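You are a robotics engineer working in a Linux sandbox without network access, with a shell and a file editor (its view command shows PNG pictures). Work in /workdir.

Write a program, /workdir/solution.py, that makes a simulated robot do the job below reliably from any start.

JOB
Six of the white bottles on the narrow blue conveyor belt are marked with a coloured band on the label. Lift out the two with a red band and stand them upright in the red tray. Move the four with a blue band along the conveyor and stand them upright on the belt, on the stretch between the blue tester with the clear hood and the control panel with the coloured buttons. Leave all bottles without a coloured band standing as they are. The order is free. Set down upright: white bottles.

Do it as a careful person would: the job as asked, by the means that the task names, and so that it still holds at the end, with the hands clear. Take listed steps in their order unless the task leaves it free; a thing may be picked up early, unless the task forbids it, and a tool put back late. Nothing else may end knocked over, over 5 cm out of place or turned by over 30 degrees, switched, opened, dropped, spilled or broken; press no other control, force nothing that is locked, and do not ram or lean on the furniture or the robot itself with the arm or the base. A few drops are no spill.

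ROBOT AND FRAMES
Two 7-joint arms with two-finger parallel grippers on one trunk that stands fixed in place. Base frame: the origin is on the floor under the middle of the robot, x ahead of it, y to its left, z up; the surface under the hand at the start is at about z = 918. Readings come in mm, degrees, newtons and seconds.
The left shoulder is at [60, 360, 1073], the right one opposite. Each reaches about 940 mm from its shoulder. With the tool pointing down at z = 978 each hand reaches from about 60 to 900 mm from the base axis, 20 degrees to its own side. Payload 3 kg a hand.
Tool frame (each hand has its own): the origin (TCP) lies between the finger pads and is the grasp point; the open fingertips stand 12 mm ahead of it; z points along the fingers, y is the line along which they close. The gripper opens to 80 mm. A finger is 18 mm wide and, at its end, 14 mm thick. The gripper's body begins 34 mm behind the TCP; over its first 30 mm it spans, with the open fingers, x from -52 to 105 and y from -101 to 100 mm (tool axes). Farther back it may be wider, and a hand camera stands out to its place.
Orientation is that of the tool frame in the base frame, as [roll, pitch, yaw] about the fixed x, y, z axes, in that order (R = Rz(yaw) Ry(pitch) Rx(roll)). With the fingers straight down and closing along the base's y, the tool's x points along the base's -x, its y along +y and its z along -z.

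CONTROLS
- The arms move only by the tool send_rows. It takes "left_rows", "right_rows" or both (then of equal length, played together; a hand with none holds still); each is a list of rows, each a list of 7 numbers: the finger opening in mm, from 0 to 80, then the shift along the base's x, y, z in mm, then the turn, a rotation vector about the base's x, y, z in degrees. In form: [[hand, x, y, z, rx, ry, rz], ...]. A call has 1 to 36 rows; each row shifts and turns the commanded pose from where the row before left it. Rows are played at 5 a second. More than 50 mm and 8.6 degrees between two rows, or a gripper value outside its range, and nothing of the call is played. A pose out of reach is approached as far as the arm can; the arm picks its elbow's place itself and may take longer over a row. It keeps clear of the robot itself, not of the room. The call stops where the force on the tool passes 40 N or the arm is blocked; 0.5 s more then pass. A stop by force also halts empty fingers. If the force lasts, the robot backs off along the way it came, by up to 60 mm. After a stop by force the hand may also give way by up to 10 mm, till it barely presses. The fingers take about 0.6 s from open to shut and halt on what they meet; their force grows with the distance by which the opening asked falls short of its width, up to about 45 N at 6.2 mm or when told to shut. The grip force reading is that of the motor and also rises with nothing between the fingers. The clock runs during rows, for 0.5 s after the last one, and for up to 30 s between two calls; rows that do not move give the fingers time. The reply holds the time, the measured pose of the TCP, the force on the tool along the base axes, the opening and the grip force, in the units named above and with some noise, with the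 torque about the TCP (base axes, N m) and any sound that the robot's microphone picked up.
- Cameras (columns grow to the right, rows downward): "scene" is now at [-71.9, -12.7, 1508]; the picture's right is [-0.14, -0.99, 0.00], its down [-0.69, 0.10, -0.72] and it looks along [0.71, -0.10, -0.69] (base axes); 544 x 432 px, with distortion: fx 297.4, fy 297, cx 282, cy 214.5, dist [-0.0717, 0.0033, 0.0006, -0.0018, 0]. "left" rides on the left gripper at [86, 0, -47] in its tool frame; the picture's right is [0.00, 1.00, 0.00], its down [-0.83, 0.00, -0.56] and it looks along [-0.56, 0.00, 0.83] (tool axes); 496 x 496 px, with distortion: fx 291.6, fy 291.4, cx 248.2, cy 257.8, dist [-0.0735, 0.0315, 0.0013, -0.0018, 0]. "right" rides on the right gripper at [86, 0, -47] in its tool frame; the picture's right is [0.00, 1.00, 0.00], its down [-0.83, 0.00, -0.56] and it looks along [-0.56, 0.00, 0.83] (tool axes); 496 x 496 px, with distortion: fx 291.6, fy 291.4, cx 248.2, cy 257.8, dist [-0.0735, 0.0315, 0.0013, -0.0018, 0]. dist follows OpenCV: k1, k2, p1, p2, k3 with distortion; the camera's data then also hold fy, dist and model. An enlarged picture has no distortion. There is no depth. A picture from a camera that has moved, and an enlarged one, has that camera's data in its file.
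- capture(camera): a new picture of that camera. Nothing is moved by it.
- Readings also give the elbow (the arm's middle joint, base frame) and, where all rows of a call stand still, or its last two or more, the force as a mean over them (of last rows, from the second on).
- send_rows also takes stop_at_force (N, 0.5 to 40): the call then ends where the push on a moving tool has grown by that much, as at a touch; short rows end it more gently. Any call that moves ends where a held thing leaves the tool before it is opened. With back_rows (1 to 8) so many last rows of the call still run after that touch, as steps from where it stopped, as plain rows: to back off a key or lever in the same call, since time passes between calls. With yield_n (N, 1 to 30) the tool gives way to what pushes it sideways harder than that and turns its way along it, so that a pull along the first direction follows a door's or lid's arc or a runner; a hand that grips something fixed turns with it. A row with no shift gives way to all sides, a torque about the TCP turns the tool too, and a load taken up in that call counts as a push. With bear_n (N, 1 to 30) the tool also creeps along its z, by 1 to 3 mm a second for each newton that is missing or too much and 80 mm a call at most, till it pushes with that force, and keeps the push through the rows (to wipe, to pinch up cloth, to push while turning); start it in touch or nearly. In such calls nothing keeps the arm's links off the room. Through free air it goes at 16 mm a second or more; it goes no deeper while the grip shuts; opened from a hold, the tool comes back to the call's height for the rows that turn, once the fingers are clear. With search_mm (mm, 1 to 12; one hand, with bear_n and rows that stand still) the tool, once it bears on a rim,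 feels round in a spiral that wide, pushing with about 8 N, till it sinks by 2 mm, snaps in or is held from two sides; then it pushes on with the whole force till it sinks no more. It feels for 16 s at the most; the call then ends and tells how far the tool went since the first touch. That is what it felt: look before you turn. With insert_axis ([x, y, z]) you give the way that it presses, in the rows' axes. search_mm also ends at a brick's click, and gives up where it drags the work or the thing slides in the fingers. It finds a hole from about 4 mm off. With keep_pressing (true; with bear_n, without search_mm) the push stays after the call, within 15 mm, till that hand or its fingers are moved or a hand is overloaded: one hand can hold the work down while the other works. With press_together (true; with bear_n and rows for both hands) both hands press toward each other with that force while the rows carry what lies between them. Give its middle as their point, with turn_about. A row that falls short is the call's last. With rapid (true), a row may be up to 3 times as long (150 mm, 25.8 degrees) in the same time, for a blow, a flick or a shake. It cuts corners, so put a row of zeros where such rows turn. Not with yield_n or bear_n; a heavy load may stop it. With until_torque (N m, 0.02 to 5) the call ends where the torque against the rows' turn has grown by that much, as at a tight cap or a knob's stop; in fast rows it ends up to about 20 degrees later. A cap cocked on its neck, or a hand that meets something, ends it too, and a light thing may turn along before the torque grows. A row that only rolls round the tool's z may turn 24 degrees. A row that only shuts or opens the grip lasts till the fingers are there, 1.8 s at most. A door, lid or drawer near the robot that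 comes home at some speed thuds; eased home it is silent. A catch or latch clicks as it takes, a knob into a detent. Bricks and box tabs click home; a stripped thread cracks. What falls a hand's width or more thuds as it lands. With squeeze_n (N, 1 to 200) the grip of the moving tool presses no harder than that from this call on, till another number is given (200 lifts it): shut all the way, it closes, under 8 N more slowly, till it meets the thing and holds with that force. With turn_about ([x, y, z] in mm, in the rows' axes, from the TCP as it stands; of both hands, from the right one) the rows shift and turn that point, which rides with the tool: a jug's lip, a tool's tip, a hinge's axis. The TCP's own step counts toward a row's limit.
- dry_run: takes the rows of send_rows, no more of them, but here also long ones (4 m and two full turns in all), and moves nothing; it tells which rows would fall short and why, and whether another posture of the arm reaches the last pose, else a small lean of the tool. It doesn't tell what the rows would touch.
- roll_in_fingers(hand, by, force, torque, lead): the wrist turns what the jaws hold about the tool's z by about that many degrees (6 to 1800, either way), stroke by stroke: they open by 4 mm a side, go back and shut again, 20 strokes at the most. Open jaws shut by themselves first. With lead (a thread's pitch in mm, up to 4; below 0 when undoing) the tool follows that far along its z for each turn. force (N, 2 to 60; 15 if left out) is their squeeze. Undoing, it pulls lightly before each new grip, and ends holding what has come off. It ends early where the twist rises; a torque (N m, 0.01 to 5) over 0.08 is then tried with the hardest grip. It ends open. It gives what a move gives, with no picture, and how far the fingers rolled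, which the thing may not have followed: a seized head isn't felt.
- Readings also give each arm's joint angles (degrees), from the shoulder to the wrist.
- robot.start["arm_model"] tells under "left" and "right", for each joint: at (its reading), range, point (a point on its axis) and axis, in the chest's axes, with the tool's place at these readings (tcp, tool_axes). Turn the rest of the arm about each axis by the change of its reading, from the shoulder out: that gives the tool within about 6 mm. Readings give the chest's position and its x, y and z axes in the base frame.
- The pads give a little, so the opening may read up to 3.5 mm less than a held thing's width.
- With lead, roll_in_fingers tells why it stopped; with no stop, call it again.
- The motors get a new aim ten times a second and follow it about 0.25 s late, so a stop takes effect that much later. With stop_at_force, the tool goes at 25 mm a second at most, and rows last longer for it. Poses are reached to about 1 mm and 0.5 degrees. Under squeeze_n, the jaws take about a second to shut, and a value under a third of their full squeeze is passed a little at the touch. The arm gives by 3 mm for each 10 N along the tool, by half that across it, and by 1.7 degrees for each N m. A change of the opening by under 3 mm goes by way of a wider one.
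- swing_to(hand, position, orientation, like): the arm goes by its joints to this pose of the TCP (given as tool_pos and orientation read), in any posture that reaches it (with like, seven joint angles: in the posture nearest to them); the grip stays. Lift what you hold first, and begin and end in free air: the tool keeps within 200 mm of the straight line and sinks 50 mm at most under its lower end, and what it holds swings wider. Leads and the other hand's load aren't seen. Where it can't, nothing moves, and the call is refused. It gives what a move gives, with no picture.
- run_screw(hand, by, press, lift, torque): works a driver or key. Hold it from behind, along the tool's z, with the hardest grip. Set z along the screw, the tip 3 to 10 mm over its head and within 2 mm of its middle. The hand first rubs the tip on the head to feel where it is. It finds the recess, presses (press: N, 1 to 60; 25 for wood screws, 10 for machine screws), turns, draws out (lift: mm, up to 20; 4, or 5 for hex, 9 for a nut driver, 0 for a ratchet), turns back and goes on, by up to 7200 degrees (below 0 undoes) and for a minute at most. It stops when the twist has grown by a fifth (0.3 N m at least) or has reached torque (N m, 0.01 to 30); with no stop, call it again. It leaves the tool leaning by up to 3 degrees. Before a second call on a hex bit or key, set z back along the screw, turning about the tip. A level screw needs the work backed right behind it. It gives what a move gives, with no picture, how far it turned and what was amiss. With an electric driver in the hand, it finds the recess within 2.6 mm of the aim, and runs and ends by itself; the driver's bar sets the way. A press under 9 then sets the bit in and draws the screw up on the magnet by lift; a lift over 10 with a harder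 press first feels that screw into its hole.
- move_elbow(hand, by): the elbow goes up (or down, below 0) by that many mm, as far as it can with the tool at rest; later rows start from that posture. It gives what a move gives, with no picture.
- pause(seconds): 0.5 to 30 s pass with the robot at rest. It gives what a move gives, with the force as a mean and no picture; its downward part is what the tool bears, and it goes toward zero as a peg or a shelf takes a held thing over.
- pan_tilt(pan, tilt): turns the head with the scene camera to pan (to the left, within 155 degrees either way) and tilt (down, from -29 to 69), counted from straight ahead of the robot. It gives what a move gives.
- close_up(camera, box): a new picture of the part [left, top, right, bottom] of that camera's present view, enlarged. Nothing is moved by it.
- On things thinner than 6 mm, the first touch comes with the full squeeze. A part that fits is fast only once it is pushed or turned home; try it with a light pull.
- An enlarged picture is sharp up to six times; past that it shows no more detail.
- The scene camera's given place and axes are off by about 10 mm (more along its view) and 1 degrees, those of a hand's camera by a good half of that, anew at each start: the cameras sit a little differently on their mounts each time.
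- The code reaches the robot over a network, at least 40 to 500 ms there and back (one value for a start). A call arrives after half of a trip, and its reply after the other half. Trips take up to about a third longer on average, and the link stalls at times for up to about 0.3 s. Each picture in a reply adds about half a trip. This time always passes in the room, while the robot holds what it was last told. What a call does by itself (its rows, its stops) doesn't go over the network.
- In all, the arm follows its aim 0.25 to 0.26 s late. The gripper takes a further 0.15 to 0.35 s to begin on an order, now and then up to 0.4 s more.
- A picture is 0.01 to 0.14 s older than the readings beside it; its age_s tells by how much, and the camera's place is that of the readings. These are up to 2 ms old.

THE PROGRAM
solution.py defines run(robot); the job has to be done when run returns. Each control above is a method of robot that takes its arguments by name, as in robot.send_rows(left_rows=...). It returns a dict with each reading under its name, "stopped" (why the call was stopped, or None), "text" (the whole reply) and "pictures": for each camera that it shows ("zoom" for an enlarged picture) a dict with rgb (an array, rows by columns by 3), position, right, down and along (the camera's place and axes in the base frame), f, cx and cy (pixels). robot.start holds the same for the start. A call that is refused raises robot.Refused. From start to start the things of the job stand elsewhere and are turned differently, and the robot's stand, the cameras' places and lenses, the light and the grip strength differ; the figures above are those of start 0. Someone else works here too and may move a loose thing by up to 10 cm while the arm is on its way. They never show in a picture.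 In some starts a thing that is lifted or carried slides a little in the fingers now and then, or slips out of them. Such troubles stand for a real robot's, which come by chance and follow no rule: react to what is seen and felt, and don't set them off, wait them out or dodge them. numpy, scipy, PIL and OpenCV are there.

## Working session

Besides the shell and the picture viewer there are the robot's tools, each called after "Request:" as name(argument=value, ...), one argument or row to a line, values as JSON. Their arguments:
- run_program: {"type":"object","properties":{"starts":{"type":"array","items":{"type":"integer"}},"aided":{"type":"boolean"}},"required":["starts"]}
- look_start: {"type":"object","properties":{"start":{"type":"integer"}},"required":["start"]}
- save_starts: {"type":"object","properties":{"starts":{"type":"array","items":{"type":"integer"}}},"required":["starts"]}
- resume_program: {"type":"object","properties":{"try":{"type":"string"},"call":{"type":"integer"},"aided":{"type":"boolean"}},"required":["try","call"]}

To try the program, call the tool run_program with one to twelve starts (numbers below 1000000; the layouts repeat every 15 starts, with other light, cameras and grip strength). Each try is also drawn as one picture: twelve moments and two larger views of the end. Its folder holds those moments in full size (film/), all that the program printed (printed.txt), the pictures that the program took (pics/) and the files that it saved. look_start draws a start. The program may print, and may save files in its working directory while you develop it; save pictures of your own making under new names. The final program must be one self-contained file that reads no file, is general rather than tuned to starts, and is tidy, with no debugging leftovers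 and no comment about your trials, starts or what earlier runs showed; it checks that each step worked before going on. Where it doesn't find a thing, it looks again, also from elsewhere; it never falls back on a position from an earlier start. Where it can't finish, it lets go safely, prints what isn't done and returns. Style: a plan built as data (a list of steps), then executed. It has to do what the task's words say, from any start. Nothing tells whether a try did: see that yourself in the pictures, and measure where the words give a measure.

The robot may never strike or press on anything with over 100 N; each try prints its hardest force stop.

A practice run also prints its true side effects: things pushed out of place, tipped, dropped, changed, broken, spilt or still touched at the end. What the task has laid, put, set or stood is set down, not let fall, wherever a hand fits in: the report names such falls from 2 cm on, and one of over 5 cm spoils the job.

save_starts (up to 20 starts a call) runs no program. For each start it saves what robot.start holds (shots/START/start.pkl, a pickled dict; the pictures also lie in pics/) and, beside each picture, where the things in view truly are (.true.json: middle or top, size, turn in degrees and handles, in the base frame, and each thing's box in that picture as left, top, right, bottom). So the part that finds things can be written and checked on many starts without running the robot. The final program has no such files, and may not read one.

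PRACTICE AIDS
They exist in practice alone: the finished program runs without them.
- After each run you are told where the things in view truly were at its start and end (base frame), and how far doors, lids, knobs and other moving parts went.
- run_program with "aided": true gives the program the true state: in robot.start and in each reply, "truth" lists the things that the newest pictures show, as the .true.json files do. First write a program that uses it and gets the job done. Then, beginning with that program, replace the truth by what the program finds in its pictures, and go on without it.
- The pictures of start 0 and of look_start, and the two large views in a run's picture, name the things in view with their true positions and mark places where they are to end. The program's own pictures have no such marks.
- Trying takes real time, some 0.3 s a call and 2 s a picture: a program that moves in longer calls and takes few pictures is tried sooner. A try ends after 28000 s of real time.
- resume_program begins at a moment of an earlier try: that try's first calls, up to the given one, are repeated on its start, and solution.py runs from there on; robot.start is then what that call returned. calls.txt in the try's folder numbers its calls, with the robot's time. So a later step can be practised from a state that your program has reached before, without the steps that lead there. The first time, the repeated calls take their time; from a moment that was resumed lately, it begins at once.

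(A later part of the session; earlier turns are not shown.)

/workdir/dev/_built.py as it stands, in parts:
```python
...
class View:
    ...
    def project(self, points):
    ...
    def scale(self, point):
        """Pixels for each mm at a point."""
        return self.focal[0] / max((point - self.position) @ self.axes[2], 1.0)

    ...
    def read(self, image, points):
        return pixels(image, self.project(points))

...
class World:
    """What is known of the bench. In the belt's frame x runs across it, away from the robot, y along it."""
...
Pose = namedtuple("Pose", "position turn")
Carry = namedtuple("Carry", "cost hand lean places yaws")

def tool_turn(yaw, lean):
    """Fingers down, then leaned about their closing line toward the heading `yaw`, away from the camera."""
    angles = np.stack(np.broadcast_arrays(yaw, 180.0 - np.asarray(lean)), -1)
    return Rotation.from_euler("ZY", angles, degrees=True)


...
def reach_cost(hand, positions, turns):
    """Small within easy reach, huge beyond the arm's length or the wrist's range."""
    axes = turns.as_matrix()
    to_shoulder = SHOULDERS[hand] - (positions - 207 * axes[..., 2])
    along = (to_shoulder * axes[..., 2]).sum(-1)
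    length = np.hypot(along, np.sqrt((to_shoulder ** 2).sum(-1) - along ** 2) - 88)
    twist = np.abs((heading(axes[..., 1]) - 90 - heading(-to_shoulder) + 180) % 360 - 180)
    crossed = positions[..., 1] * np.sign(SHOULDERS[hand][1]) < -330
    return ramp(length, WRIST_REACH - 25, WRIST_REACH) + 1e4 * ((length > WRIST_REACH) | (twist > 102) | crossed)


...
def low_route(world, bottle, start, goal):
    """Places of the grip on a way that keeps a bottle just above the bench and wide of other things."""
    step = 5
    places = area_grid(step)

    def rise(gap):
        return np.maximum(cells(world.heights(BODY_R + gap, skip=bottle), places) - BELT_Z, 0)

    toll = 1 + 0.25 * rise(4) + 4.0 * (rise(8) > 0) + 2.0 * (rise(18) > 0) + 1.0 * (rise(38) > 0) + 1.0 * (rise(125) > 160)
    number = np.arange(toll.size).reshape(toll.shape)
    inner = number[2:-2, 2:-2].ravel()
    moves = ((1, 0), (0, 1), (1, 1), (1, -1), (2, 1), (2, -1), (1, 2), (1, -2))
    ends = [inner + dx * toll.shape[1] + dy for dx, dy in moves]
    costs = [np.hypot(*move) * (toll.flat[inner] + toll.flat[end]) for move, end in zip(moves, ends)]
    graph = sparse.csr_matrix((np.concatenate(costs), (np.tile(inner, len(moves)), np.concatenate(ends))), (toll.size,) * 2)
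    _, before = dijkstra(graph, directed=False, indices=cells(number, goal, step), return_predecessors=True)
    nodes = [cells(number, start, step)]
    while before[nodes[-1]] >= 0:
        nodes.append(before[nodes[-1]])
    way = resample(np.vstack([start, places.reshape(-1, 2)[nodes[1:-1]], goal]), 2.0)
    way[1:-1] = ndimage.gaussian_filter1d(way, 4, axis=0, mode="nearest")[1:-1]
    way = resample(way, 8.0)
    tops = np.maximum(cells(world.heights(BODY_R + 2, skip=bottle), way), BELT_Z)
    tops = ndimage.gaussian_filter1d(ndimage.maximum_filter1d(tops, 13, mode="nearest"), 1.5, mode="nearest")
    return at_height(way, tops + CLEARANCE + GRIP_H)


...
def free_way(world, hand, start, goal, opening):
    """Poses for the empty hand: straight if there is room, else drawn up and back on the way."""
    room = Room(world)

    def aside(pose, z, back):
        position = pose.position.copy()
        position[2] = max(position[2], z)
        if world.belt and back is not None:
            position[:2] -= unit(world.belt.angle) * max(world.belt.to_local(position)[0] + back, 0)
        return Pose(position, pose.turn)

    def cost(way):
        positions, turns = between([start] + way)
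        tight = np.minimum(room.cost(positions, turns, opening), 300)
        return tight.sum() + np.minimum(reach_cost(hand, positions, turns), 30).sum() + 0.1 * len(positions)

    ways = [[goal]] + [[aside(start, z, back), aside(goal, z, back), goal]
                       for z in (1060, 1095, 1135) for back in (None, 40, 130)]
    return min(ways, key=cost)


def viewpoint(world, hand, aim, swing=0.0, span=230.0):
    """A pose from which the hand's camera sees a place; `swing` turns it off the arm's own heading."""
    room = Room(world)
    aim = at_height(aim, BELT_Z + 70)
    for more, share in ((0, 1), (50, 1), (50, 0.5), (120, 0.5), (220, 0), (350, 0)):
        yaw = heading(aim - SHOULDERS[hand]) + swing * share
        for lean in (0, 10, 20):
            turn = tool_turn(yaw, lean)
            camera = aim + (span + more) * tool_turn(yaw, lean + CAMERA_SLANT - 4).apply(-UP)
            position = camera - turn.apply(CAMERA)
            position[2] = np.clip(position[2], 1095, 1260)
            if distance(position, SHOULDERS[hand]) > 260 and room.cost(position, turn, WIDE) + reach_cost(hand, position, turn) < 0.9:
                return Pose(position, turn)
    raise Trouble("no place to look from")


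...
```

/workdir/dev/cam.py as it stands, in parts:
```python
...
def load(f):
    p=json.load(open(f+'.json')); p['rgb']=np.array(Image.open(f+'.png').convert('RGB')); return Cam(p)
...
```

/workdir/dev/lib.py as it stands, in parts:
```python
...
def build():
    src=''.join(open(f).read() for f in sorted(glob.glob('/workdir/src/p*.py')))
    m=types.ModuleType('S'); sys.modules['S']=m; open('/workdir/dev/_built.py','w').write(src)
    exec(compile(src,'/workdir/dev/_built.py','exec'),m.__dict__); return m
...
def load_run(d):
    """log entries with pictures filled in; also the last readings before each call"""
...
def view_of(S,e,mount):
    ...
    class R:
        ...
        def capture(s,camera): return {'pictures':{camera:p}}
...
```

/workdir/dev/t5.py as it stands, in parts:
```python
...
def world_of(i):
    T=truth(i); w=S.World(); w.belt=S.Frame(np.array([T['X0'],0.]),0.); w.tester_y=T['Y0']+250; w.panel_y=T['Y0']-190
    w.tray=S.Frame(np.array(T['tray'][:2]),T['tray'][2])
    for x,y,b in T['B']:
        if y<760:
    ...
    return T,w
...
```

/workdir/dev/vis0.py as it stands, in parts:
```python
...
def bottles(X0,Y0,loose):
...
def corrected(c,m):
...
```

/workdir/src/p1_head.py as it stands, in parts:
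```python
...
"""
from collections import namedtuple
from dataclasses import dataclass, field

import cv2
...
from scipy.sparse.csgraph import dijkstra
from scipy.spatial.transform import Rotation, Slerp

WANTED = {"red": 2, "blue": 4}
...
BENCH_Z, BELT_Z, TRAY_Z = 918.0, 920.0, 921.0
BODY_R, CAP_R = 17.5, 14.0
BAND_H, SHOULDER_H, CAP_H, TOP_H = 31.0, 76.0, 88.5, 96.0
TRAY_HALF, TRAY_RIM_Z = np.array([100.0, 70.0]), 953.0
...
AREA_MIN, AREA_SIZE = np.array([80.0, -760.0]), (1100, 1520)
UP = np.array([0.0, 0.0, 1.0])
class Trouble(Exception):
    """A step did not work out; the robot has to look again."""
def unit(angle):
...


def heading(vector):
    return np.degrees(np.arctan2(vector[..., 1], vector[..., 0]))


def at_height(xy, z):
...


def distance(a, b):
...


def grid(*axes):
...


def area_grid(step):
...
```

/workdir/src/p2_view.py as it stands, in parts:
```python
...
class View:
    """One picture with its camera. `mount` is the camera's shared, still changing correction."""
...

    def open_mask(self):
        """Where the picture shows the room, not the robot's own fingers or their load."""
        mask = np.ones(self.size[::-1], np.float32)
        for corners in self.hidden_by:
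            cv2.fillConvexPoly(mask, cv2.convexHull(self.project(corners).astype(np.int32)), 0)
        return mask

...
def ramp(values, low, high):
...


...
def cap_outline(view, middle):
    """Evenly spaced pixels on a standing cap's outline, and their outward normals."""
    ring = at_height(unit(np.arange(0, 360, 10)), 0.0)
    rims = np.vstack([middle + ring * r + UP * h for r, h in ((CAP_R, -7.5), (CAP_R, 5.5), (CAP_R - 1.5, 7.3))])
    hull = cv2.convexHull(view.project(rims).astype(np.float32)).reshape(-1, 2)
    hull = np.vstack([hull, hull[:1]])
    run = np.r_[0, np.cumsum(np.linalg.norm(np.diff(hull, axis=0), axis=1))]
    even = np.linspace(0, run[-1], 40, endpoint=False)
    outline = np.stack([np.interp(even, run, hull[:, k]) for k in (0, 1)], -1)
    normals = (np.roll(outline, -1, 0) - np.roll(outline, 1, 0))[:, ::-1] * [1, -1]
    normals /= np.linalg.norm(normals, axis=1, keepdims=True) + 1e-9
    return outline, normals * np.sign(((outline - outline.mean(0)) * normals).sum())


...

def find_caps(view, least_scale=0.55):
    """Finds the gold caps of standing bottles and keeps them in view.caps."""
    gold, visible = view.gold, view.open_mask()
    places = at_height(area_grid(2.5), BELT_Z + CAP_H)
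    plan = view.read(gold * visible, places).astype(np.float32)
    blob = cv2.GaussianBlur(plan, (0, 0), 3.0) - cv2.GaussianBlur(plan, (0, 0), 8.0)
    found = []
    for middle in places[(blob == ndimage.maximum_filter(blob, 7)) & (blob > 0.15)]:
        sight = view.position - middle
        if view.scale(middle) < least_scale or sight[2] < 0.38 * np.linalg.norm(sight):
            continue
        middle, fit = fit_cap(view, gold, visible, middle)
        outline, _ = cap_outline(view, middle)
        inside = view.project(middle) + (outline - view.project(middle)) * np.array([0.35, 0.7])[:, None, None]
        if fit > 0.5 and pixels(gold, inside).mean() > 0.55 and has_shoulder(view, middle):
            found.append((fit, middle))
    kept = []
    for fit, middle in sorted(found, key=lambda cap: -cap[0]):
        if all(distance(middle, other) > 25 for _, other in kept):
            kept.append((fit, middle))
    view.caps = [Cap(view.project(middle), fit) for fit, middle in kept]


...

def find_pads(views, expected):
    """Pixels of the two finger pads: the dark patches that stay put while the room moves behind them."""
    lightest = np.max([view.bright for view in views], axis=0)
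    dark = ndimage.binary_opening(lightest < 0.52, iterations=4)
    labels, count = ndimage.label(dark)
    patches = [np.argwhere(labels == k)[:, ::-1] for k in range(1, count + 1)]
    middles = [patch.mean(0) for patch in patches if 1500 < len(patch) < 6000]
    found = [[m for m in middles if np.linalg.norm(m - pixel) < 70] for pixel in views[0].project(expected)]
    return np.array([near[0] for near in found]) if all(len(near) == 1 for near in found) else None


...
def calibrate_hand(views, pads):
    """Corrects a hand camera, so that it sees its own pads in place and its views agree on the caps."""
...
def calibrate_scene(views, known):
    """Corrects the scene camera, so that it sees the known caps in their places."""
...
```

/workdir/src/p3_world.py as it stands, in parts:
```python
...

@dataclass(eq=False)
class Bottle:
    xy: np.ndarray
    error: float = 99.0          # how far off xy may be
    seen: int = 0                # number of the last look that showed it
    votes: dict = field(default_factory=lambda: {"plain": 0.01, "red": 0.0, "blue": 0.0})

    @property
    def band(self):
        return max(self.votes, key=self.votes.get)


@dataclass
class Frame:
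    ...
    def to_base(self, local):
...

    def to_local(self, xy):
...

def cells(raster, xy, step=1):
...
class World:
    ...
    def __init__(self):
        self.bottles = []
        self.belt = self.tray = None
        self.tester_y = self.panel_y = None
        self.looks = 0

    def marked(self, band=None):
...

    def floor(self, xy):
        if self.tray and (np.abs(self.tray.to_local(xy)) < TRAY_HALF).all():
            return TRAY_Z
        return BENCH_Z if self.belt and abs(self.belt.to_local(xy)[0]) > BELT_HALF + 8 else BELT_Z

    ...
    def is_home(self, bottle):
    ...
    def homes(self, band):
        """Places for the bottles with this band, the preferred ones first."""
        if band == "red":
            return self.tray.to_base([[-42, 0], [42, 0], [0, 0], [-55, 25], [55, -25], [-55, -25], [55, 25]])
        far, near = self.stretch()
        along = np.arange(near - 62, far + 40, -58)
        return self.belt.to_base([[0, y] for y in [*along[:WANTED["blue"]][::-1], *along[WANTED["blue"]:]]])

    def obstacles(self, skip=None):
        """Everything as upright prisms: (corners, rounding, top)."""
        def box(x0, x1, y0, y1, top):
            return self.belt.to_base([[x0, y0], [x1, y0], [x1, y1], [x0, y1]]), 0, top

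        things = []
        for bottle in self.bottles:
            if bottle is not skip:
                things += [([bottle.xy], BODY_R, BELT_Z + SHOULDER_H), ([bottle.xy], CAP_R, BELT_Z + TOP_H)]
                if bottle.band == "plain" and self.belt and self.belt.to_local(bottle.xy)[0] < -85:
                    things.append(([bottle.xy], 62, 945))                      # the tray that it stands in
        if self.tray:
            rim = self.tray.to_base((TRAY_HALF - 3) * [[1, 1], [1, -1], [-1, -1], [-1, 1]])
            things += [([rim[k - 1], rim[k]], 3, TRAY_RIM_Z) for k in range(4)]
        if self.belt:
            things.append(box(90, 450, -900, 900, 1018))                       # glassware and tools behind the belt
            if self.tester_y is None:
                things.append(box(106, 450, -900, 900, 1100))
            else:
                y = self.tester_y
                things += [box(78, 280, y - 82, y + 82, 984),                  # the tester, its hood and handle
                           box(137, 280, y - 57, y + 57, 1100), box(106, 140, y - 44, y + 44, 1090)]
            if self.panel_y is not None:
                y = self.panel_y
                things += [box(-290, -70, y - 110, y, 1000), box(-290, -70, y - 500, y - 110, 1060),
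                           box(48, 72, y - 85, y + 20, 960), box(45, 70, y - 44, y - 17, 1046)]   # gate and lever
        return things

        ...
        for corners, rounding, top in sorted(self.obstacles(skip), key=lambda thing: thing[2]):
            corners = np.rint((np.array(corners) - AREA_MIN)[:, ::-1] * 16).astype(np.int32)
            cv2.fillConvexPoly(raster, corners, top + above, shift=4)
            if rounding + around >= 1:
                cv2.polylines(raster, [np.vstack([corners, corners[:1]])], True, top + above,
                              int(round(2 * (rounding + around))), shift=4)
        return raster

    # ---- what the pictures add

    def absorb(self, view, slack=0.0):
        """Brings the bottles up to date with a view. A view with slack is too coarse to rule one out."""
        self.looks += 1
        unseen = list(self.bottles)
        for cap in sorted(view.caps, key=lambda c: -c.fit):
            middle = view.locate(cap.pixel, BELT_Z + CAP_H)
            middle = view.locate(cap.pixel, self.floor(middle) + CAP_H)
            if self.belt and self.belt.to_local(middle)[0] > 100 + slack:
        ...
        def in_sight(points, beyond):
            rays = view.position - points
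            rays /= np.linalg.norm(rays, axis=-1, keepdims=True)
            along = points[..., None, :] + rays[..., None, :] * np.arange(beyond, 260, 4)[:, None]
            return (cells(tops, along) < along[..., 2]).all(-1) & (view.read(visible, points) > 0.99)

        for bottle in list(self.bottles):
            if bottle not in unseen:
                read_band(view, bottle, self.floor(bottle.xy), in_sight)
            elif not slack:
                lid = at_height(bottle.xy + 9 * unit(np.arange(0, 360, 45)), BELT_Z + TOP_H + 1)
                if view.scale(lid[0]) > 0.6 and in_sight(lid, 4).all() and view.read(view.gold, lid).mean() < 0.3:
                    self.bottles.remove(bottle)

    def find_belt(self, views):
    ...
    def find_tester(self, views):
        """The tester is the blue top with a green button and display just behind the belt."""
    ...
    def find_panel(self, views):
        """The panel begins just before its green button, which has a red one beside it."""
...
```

View /workdir/dev/a.png

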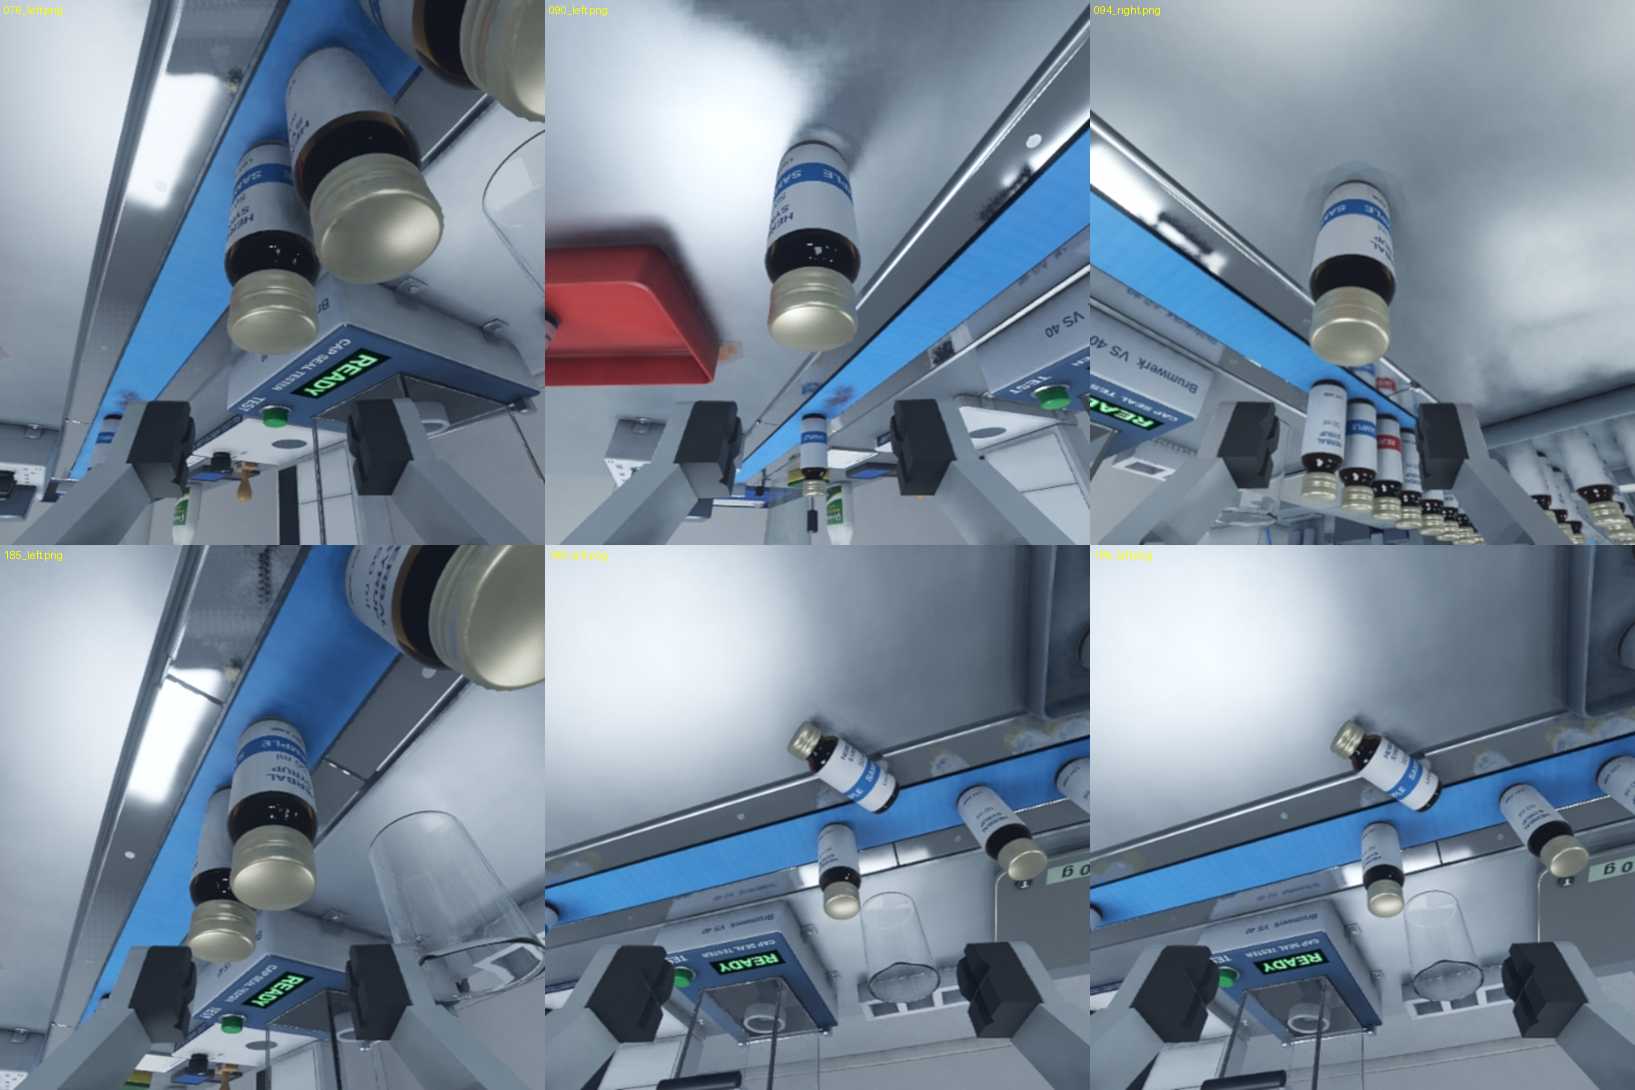

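```bash
cd /workdir; python3 - <<'E'
import pickle,numpy as np
s=pickle.load(open('shots/0/start.pkl','rb'))
for h in ('left','right'):
    m=s['arm_model'][h]
    print(h, m if not isinstance(m,dict) else {k:v for k,v in m.items()})
E
cat > solution.py <<'E'
import numpy as np
def run(robot):
    def show(t,r,h='right'): print(t,r['clock'],r[h+'_tool_pos'],r[h+'_orientation'],r[h+'_elbow'],r[h+'_joint angles'],r.get('stopped'), r['text'].splitlines()[-1][:200])
    show('start',robot.start)
    show('elbow',robot.move_elbow(hand='right',by=100))
    show('elbow',robot.move_elbow(hand='right',by=100))
    show('swing',robot.swing_to(hand='right',position=[330,-540,1220],orientation=[180,0,180],like=[-34,-42,0,135,0,87,-34]))
    show('elbowL',robot.move_elbow(hand='left',by=100),'left')
E
```

```text
left {'at': [7.27, -4.92, 4.38, 112.05, 0.39, 72.86, 11.53], 'range': [[-164.0, 164.0], [-99.0, 99.0], [-164.0, 164.0], [6.0, 174.0], [-164.0, 164.0], [-33.0, 179.0], [-209.0, 119.0]], 'point': [[60.0, 360.0, 0.0], [60.0, 360.0, 0.0], [33.1, 363.4, 314.8], [113.6, 346.8, 321.9], [496.9, 268.1, 287.5], [496.9, 268.1, 287.5], [583.1, 250.5, 180.5]], 'axis': [[0.0, 0.0, -1.0], [0.1266, 0.992, 0.0], [0.0851, -0.0109, -0.9963], [0.2018, 0.9794, 0.0066], [-0.9363, 0.1909, 0.2947], [0.1998, 0.9798, 0.0], [0.0, 0.0, 1.0]], 'slides': [False, False, False, False, False, False, False], 'tcp': [583.1, 250.5, 80.5], 'tool_axes': [[-1.0, -0.0001, 0.0], [-0.0001, 1.0, 0.0], [0.0, 0.0, -1.0]]}
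right {'at': [6.9, -13.28, 7.67, 117.81, 1.81, 75.36, 13.91], 'range': [[-164.0, 164.0], [-99.0, 99.0], [-164.0, 164.0], [6.0, 174.0], [-164.0, 164.0], [-33.0, 179.0], [-209.0, 119.0]], 'point': [[60.0, -360.0, 0.0], [60.0, -360.0, 0.0], [-12.1, -368.7, 307.5], [65.6, -348.2, 326.3], [445.8, -251.3, 309.1], [445.8, -251.3, 309.1], [531.3, -230.2, 202.1]], 'axis': [[0.0, 0.0, 1.0], [-0.1202, 0.9928, 0.0], [-0.2281, -0.0276, 0.9733], [-0.2481, 0.9682, -0.0307], [0.9392, 0.2327, -0.2527], [-0.2405, 0.9707, -0.0001], [0.0001, 0.0, -1.0]], 'slides': [False, False, False, False, False, False, False], 'tcp': [531.3, -230.2, 102.1], 'tool_axes': [[-1.0, -0.0001, -0.0001], [-0.0001, 1.0, 0.0], [0.0001, 0.0, -1.0]]}
```

Request:
resume_program(
  try="runs/008_start10",
  call=168,
  aided=true,
)

```text
start 10: the program ran to its end; ended at 353 s after 4 calls; force stops 0; side effects: retained tipped; picture: runs/009_start10/film.png
truly, at the start (base frame, mm): reject bottle middle [820.0, 228.0, 966.0], turned 90.0 degrees; red reject tray top [550.0, -183.0, 921.0], turned 25.0 degrees; reject bottle middle [773.0, 59.0, 964.0], turned 82.0 degrees; sample bottle middle [820.0, -52.0, 966.0], turned -39.0 degrees; belt's infeed stretch top [820.0, -280.0, 920.0], turned 0.0 degrees; sample bottle middle [820.0, 93.0, 966.0], turned -90.0 degrees; sample bottle middle [820.0, 183.0, 966.0], turned 180.0 degrees; sample bottle middle [820.0, 318.0, 966.0], turned 0.0 degrees; gold cap middle [596.0, 371.0, 1011.0], turned -89.0 degrees; white bottle middle [596.0, 371.0, 968.0], turned -89.0 degrees; gold cap middle [654.0, 368.0, 1011.0], turned -96.0 degrees; gold cap middle [597.0, 451.0, 1011.0], turned -103.0 degrees; red reject tray middle [550.0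, -183.0, 935.0], turned 25.0 degrees; white bottle middle [654.0, 368.0, 968.0], turned -96.0 degrees; white bottle middle [597.0, 451.0, 968.0], turned -103.0 degrees; gold cap middle [655.0, 452.0, 1011.0], turned -70.0 degrees
truly, at the end (base frame, mm): reject bottle middle [595.0, -166.0, 968.0], turned 90.0 degrees; red reject tray top [550.0, -183.0, 921.0], turned 25.0 degrees; reject bottle middle [517.0, -201.0, 968.0], turned 82.0 degrees; sample bottle middle [819.0, -348.0, 966.0], turned -39.0 degrees; belt's infeed stretch top [820.0, -280.0, 920.0], turned 0.0 degrees; sample bottle middle [821.0, -290.0, 966.0], turned -97.0 degrees; sample bottle middle [750.0, 165.0, 935.0], turned 125.0 degrees; sample bottle middle [820.0, -234.0, 966.0], turned 23.0 degrees; gold cap middle [822.0, 137.0, 1009.0], turned -62.0 degrees; gold cap middle [716.0, 140.0, 934.0], turned 125.0 degrees; gold cap middle [822.0, 272.0, 1009.0], turned -63.0 degrees; white bottle middle [822.0, 137.0, 966.0], turned -62.0 degrees; white bottle middle [822.0, 272.0, 966.0], turned -63.0 degrees; gold cap middle [715.0, 368.0, 1011.0], turned -113.0 degrees; gold cap middle [654.0, 368.0, 1011.0], turned -96.0 degrees; gold cap middle [822.0, 362.0, 1009.0], turned -35.0 degrees
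truly, parts that move: start button slides from 0 (shut) to 4 (open) mm: -0 at the start, -0 to -0 on the way, -0 at the end; stop button slides from 0 (shut) to 4 (open) mm: -0 at the start, -0 to -0 on the way, -0 at the end; jog button slides from 0 (shut) to 4 (open) mm: -0 at the start, -0 to -0 on the way, -0 at the end; test button slides from 0 (shut) to 4 (open) mm: -0 at the start, -0 to -0 on the way, -0 at the end; speed dial turns from 0 (shut) to 90 (open) degrees: 45 at the start, 45 to 45 on the way, 45 at the end; stop gate turns from 0 (shut) to 90 (open) degrees: 0 at the start, 0 to 0 on the way, 0 at the end; direction switch turns from 0 (shut) to 90 (open) degrees: 0 at the start, 0 to 0 on the way, 0 at the end; tester hood turns from 0 (shut) to 95 (open) degrees: -0 at the start, -0 to -0 on the way, -0 at the end
start 348.4 [329.8, -539.2, 1219.3] [180.0, -0.2, -180.0] [-20.2, -222.7, 1358.1] [-52.0, -43.5, 12.4, 134.8, 8.4, 88.2, -43.2] None head pan, tilt: [0.0, 44.1]
elbow 349.5 [329.8, -539.3, 1219.2] [180.0, -0.2, -180.0] [-20.2, -222.7, 1358.1] [-52.0, -43.5, 12.4, 134.8, 8.4, 88.2, -43.2] None head pan, tilt: [0.0, 44.1]
elbow 350.6 [329.8, -539.3, 1219.3] [180.0, -0.2, -180.0] [-20.2, -222.7, 1358.1] [-52.0, -43.5, 12.4, 134.7, 8.4, 88.2, -43.2] None head pan, tilt: [0.0, 44.1]
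swing 352.2 [330.0, -540.2, 1220.4] [180.0, -0.2, -180.0] [-67.8, -281.6, 1362.0] [-32.6, -42.0, -0.7, 134.7, -0.6, 87.5, -33.1] None head pan, tilt: [0.0, 44.1]
elbowL 353.3 [712.7, 152.0, 1141.1] [-179.7, -0.1, 162.2] [251.6, 283.7, 1323.7] [26.6, 24.7, -11.9, 74.7, 5.3, 81.3, -2.9] None head pan, tilt: [0.0, 44.1]
```

```bash
cd /workdir; cat >> dev/lib.py <<'E'

class Replay:
    """plays a run's logged replies back to a program"""
    class Refused(Exception): pass
    def __init__(s,d,upto=10**9):
        s.L=load_run(d); s.n=0; s.upto=min(upto,len(s.L))
        s.start=pickle.load(open(d+'/start.pkl','rb')) if glob.glob(d+'/start.pkl') else pickle.load(open('/workdir/shots/%s/start.pkl'%d.split('start')[1],'rb'))
    def __getattr__(s,name):
        def f(**k):
            from PIL import Image
            if s.n>=s.upto: raise SystemExit
            e=s.L[s.n]; s.n+=1
            assert e['name']==name,(s.n,e['name'],name)
            r=dict(e['reply'])
            if e['file']:
                c=list(r['pictures'])[0]; r['pictures']={c:dict(r['pictures'][c],rgb=np.array(Image.open(e['file']+'.png').convert('RGB')))}
            return r
        return f
def module_of(d):
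    src=open(d+'/solution.py').read().split('# ======== development')[0]
    m=types.ModuleType('S'); sys.modules['S']=m; exec(compile(src,d+'/solution.py','exec'),m.__dict__); return m
E
cat > dev/t7.py <<'E'
import sys,time; sys.path.insert(0,'dev')
from lib import *
d=sys.argv[1]; S=module_of(d); R=Replay(d,int(sys.argv[2]))
ab=S.World.absorb
def absorb(w,v,slack=0.):
    before=list(w.bottles); ab(w,v,slack)
    for b in before:
        if b not in w.bottles:
            lid=S.at_height(b.xy,1017.); print(R.n,R.L[R.n-1]['file'][-14:],'removed',b.band,b.xy,'px',v.project(lid),'scale %.2f'%v.scale(lid),'cam',v.position)
    if R.n>28:
      for b in w.bottles:
        if b not in before: print(R.n,R.L[R.n-1]['file'][-14:],'added',b.band,b.xy,round(b.error,1))
S.World.absorb=absorb
t=time.time()
try: S.run(R)
except SystemExit: pass
print('cpu',time.time()-t)
E
timeout 560 python3 dev/t7.py runs/008_start10 372
```

```text
75 pics/094_right removed blue [821.49 182.59] px [242.11 465.41] scale 1.10 cam [ 621.35  -69.37 1079.74]
75 pics/094_right removed plain [821.08 137.57] px [209.6  455.34] scale 1.21 cam [ 621.35  -69.37 1079.74]
91 /pics/112_left added plain [820.22 183.29] 2.3
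124 pics/149_right removed plain [820.22 183.29] px [243.33 463.73] scale 1.10 cam [ 618.89  -65.91 1080.37]
inspect: the bottles with a blue band are not all in place
156 /pics/182_zoom added blue [819.81 182.75] 7.7
156 /pics/182_zoom added plain [821.97 136.69] 7.9
bring: left arm stopped: stopped in row 8 (left hand): the held thing left the tool; the commanded pose is now the measured one
169 /pics/196_left removed blue [740.6 142.9] px [246.55 252.35] scale 1.50 cam [ 638.61  176.4  1179.21]
search: a bottle with a blue band is missing
search: a bottle with a blue band is missing
search: a bottle with a blue band is missing
search: a bottle with a blue band is missing
search: a bottle with a blue band is missing
search: a bottle with a blue band is missing
cpu 79.88215756416321
```

```bash
cd /workdir; cp -r src dev/src_v1; python3 - <<'E'
def edit(p,*pairs):
    s=open(p).read()
    for a,b in pairs:
        assert s.count(a)==1,(p,a,s.count(a))
        s=s.replace(a,b)
    open(p,'w').write(s)
edit('src/p1_head.py',
("from collections import namedtuple\nfrom dataclasses import dataclass, field\n","from collections import Counter, namedtuple\nfrom dataclasses import dataclass, field\nfrom functools import lru_cache\n"),
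("import Rotation, Slerp","import Rotation"),
("def heading(vector):","def normed(vectors):\n    return vectors / (np.linalg.norm(vectors, axis=-1, keepdims=True) + 1e-9)\n\n\ndef heading(vector):"),
)
edit('src/p2_view.py',
('''    normals = (np.roll(outline, -1, 0) - np.roll(outline, 1, 0))[:, ::-1] * [1, -1]
    normals /= np.linalg.norm(normals, axis=1, keepdims=True) + 1e-9
''','''    normals = normed((np.roll(outline, -1, 0) - np.roll(outline, 1, 0))[:, ::-1] * [1, -1])
'''),
('''def find_caps(view, least_scale=0.55):
    """Finds the gold caps of standing bottles and keeps them in view.caps."""
    gold, visible = view.gold, view.open_mask()
    places = at_height(area_grid(2.5), BELT_Z + CAP_H)
    plan = view.read(gold * visible, places).astype(np.float32)
    blob = cv2.GaussianBlur(plan, (0, 0), 3.0) - cv2.GaussianBlur(plan, (0, 0), 8.0)
    found = []
    for middle in places[(blob == ndimage.maximum_filter(blob, 7)) & (blob > 0.15)]:
        sight = view.position - middle
        if view.scale(middle) < least_scale or sight[2] < 0.38 * np.linalg.norm(sight):
            continue
''','''def gold_spots(view, z):
    """Places at height z where a gold patch of about a cap's size shows, steeply and large enough."""
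    places = at_height(area_grid(2.5), z)
    plan = view.read(view.gold * view.open_mask(), places).astype(np.float32)
    blob = cv2.GaussianBlur(plan, (0, 0), 3.0) - cv2.GaussianBlur(plan, (0, 0), 8.0)
    spots = places[(blob == ndimage.maximum_filter(blob, 7)) & (blob > 0.12)]
    return [spot for spot in spots if view.scale(spot) > 0.55 and view.steepness(spot) > 0.38]


def find_caps(view):
    """Finds the gold caps of standing bottles and keeps them in view.caps."""
    gold, visible = view.gold, view.open_mask()
    found = []
    for middle in gold_spots(view, BELT_Z + CAP_H):
'''),
('''    def open_mask(self):''','''    def steepness(self, point):
        """The sine of the angle by which the camera looks down on a point."""
        return normed(self.position - point)[2]

    def open_mask(self):'''),
('''def find_pads(views, expected):''','''class Likeness:
    """Tells how well a view agrees with a whole bottle in any pose, part by part."""
    PARTS = (("paper", BODY_R, (11, 16, 21.5, 40.5, 47, 58, 64.5)), ("band", BODY_R, (25.5, 29, 33, 36.5)),
             ("glass", 16.0, (69.5, 72)), ("cap", CAP_R, (82.5, 86.5, 90.5, 94.5)))

    def __init__(self, view, band):
        self.view = view
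        coloured = ramp(getattr(view, band), 0.08, 0.3) * ramp(view.bright, 0.1, 0.25)
        dark = 1 - ramp(view.bright, 0.25, 0.5)
        colours = {"paper": (1 - dark) * (1 - coloured) * (1 - view.gold), "band": coloured, "glass": dark, "cap": view.gold}
        visible = view.open_mask() > 0
        self.colours = {part: cv2.GaussianBlur(np.where(visible, image, 0.5).astype(np.float32), (0, 0), 1.0)
                        for part, image in colours.items()}

    def __call__(self, feet, axes):
        side = normed(np.cross(axes, self.view.position - feet))
        across = np.linspace(-0.93, 0.93, 7)[:, None]
        around = side[:, None] * across + np.cross(side, axes)[:, None] * np.sqrt(1 - across ** 2)
        shares = []
        for part, radius, heights in self.PARTS:
            middles = feet[:, None] + axes[:, None] * np.array(heights)[:, None]
            shares.append(self.view.read(self.colours[part], middles[:, :, None] + radius * around[:, None]).mean((1, 2)))
        return np.stack(shares, -1)


def fit_bottle(judges, foot, axis, shifts, tilts):
    """Shifts a bottle along `shifts` and tilts it about its cap toward `tilts` till it matches the views best."""
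    moves = np.array([[*shift, 0, 0, 0] for shift in shifts] + [[0, 0, 0, *tilt] for tilt in tilts], float)
    steps = grid(*[[0, -1, 1]] * len(moves)).reshape(-1, len(moves)) @ moves
    cap = foot + CAP_H * axis
    for size in (4.0, 2.0, 1.0, 0.5):
        for _ in range(6):
            caps, axes = cap + size * steps[:, :3], normed(axis + size * steps[:, 3:] / 55)
            best = sum(judge(caps - CAP_H * axes, axes).mean(1) for judge in judges).argmax()
            cap, axis = caps[best], axes[best]
            if best == 0:
                break
    foot = cap - CAP_H * axis
    return foot, axis, np.array([judge(foot[None], axis[None])[0] for judge in judges])


def find_lying(views, band, standing):
    """Foot and axis of a lying bottle with this band, or None. `standing` are caps that are accounted for."""
    judges = [Likeness(view, band) for view in views]
    axes = at_height(unit(np.arange(0, 360, 10)), 0.0)
    guesses = []
    for view in views:
        for spot in gold_spots(view, BELT_Z + BODY_R):
            if all(np.linalg.norm(view.project(spot) - view.project(cap)) > 12 * view.scale(cap) for cap in standing):
                scores = sum(judge(spot - CAP_H * axes, axes).mean(1) for judge in judges)
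                guesses.append((scores.max(), spot, axes[scores.argmax()]))
    found = []
    for _, spot, axis in sorted(guesses, key=lambda guess: -guess[0])[:4]:
        flat = np.eye(3)[:2]
        foot, axis, shares = fit_bottle(judges, spot - CAP_H * axis, axis, flat, [np.cross(UP, axis)])
        if len(views) > 1:
            propped = fit_bottle(judges, foot, axis, np.eye(3), [np.cross(UP, axis), UP])
            if propped[2].mean() > shares.mean() + 0.04:
                foot, axis, shares = propped
        clear = np.sort(shares.min(1))[-2:].min()
        if clear > (0.4 if len(views) > 1 else 0.3) and shares.mean() > 0.6 and abs(axis[2]) < 0.7:
            found.append((shares.mean(), foot, axis))
    return max(found, key=lambda fit: fit[0])[1:] if found else None


def find_pads(views, expected):'''),
)
edit('src/p3_world.py',
('''@dataclass
class Frame:''','''@dataclass(eq=False)
class Fallen:
    """A banded bottle that lies on its side."""
    band: str
    foot: np.ndarray
    axis: np.ndarray

    def point(self, height):
        return self.foot + np.asarray(height, float)[..., None] * self.axis


@dataclass
class Frame:'''),
("        self.bottles = []\n        self.belt","        self.bottles, self.fallen = [], []\n        self.belt"),
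('''    def floor(self, xy):''','''    def lacks(self, band):
        return len(self.marked(band)) + sum(fallen.band == band for fallen in self.fallen) < WANTED[band]

    def caps(self):
        return [at_height(bottle.xy, self.floor(bottle.xy) + CAP_H) for bottle in self.bottles]

    def floor(self, xy):'''),
('''        along = np.arange(near - 62, far + 40, -58)
        return self.belt.to_base([[0, y] for y in [*along[:WANTED["blue"]][::-1], *along[WANTED["blue"]:]]])
''','''        along = np.r_[np.linspace(far + 62, near - 58, WANTED["blue"]), np.arange(far + 45, near - 44, 10)]
        return self.belt.to_base([[0, y] for y in along])
'''),
('''        if self.tray:
            rim =''','''        for fallen in self.fallen:
            if fallen is not skip:
                ends = fallen.point([10, TOP_H - 10])
                things.append((ends[:, :2], BODY_R + 2, ends[:, 2].max() + BODY_R))
        if self.tray:
            rim ='''),
('''    # ---- what the pictures add
''','''    def clearance(self, places, above, skip=None):
        """How far each place is from the nearest thing that is higher than `above`."""
        free = (self.heights(0.0, skip=skip) <= above).astype(np.uint8)
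        return cells(cv2.distanceTransform(free, cv2.DIST_L2, 5), places)

    # ---- what the pictures add
'''),
('''            rays = view.position - points
            rays /= np.linalg.norm(rays, axis=-1, keepdims=True)
''','''            rays = normed(view.position - points)
'''),
('''                if view.scale(lid[0]) > 0.6 and in_sight(lid, 4).all() and view.read(view.gold, lid).mean() < 0.3:
                    self.bottles.remove(bottle)
''','''                plain_to_see = view.scale(lid[0]) > 0.6 and view.steepness(lid[0]) > 0.45 and in_sight(lid, 4).all()
                if plain_to_see and view.read(view.gold, lid - 4 * UP).mean() < 0.25:
                    self.bottles.remove(bottle)
'''),
)
E
cat > src/p4_paths.py <<'E'
# ---------------------------------------------------------------- the hand and its paths

SHOULDERS = {"left": np.array([60.0, 360.0, 1073.0]), "right": np.array([60.0, -360.0, 1073.0])}
INWARD = {"left": -1, "right": 1}    # the wrist can turn much farther this way than the other
WRIST_REACH = 702.0                  # from the shoulder to the wrist, with the elbow still bent
GRIP_H, HOVER, CLEARANCE = 89.0, 42.0, 14.0
WIDE, AJAR = 80.0, 42.0              # finger openings for looking and for going round a cap
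CAMERA, CAMERA_SLANT = np.array([86.0, 0.0, -47.0]), 34.0
PAD_MIDDLE = np.array([0.0, 5.8, 4.0])    # from the middle of a pad's face
HAND_BOXES = [((-32, -103, -100), (32, 103, -34)), ((-52, -25, -100), (-32, 25, -34)),
              ((64, -20, -85), (106, 20, -34)), ((-55, -55, -170), (55, 55, -100))]
MARGINS = ((3.0, 1e4), (6.0, 6.0), (10.0, 1.5), (16.0, 0.4))     # (gap, cost of having less than that)
YAWS = np.arange(-127.5, 128, 7.5)
LEANS = (0, 8, 15, 21, 27)
EASY = 9.0                           # a carry that costs less than this is better than changing hands
RAISING_LEAN, RAISING_H = -40.0, 92.0     # the grip from which a lying bottle can be swung upright


class Pose(namedtuple("Pose", "position yaw lean")):
    """Fingers down, then leaned about their closing line toward the heading `yaw`, away from the camera.

    The fields may be arrays, for many poses at once.
    """

    @property
    def turn(self):
        angles = np.stack(np.broadcast_arrays(self.yaw, 180.0 - np.asarray(self.lean)), -1)
        return Rotation.from_euler("ZY", angles, degrees=True)

    def raised(self, by):
        return self._replace(position=self.position + UP * by)


Carry = namedtuple("Carry", "cost hand lean places yaws")
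Grip = namedtuple("Grip", "cost hand pose width raises")


def wrist_yaw(hand, position, yaw):
    """The same heading, counted the way round that the wrist can turn."""
    ahead = heading(position - SHOULDERS[hand])
    return ahead + INWARD[hand] * ((INWARD[hand] * (yaw - ahead) + 135) % 360 - 135)


def finger_boxes(opening):
    return [((-10, side * opening / 2, front), (10, side * (opening / 2 + thick), back))
            for side in (-1, 1) for thick, front, back in ((15, 12, -10), (21, -10, -22), (27, -22, -34))]


def box_points(low, high, spacing):
    points = grid(*[np.linspace(a, b, int(np.ceil(abs(b - a) / spacing)) + 1) for a, b in zip(low, high)]).reshape(-1, 3)
    return points[(np.isclose(points, low) | np.isclose(points, high)).any(1)]


@lru_cache
def hand_points(opening):
    return np.vstack([box_points(*box, 15) for box in HAND_BOXES] + [box_points(*box, 8) for box in finger_boxes(opening)])


def reach_cost(hand, poses):
    """Small within easy reach, huge beyond the arm's length or the wrist's range."""
    pointing = poses.turn.as_matrix()[..., 2]
    outward = poses.position - 207 * pointing - SHOULDERS[hand]
    along = (outward * pointing).sum(-1)
    length = np.hypot(along, np.sqrt((outward ** 2).sum(-1) - along ** 2) - 88)
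    twist = INWARD[hand] * (poses.yaw - heading(outward))
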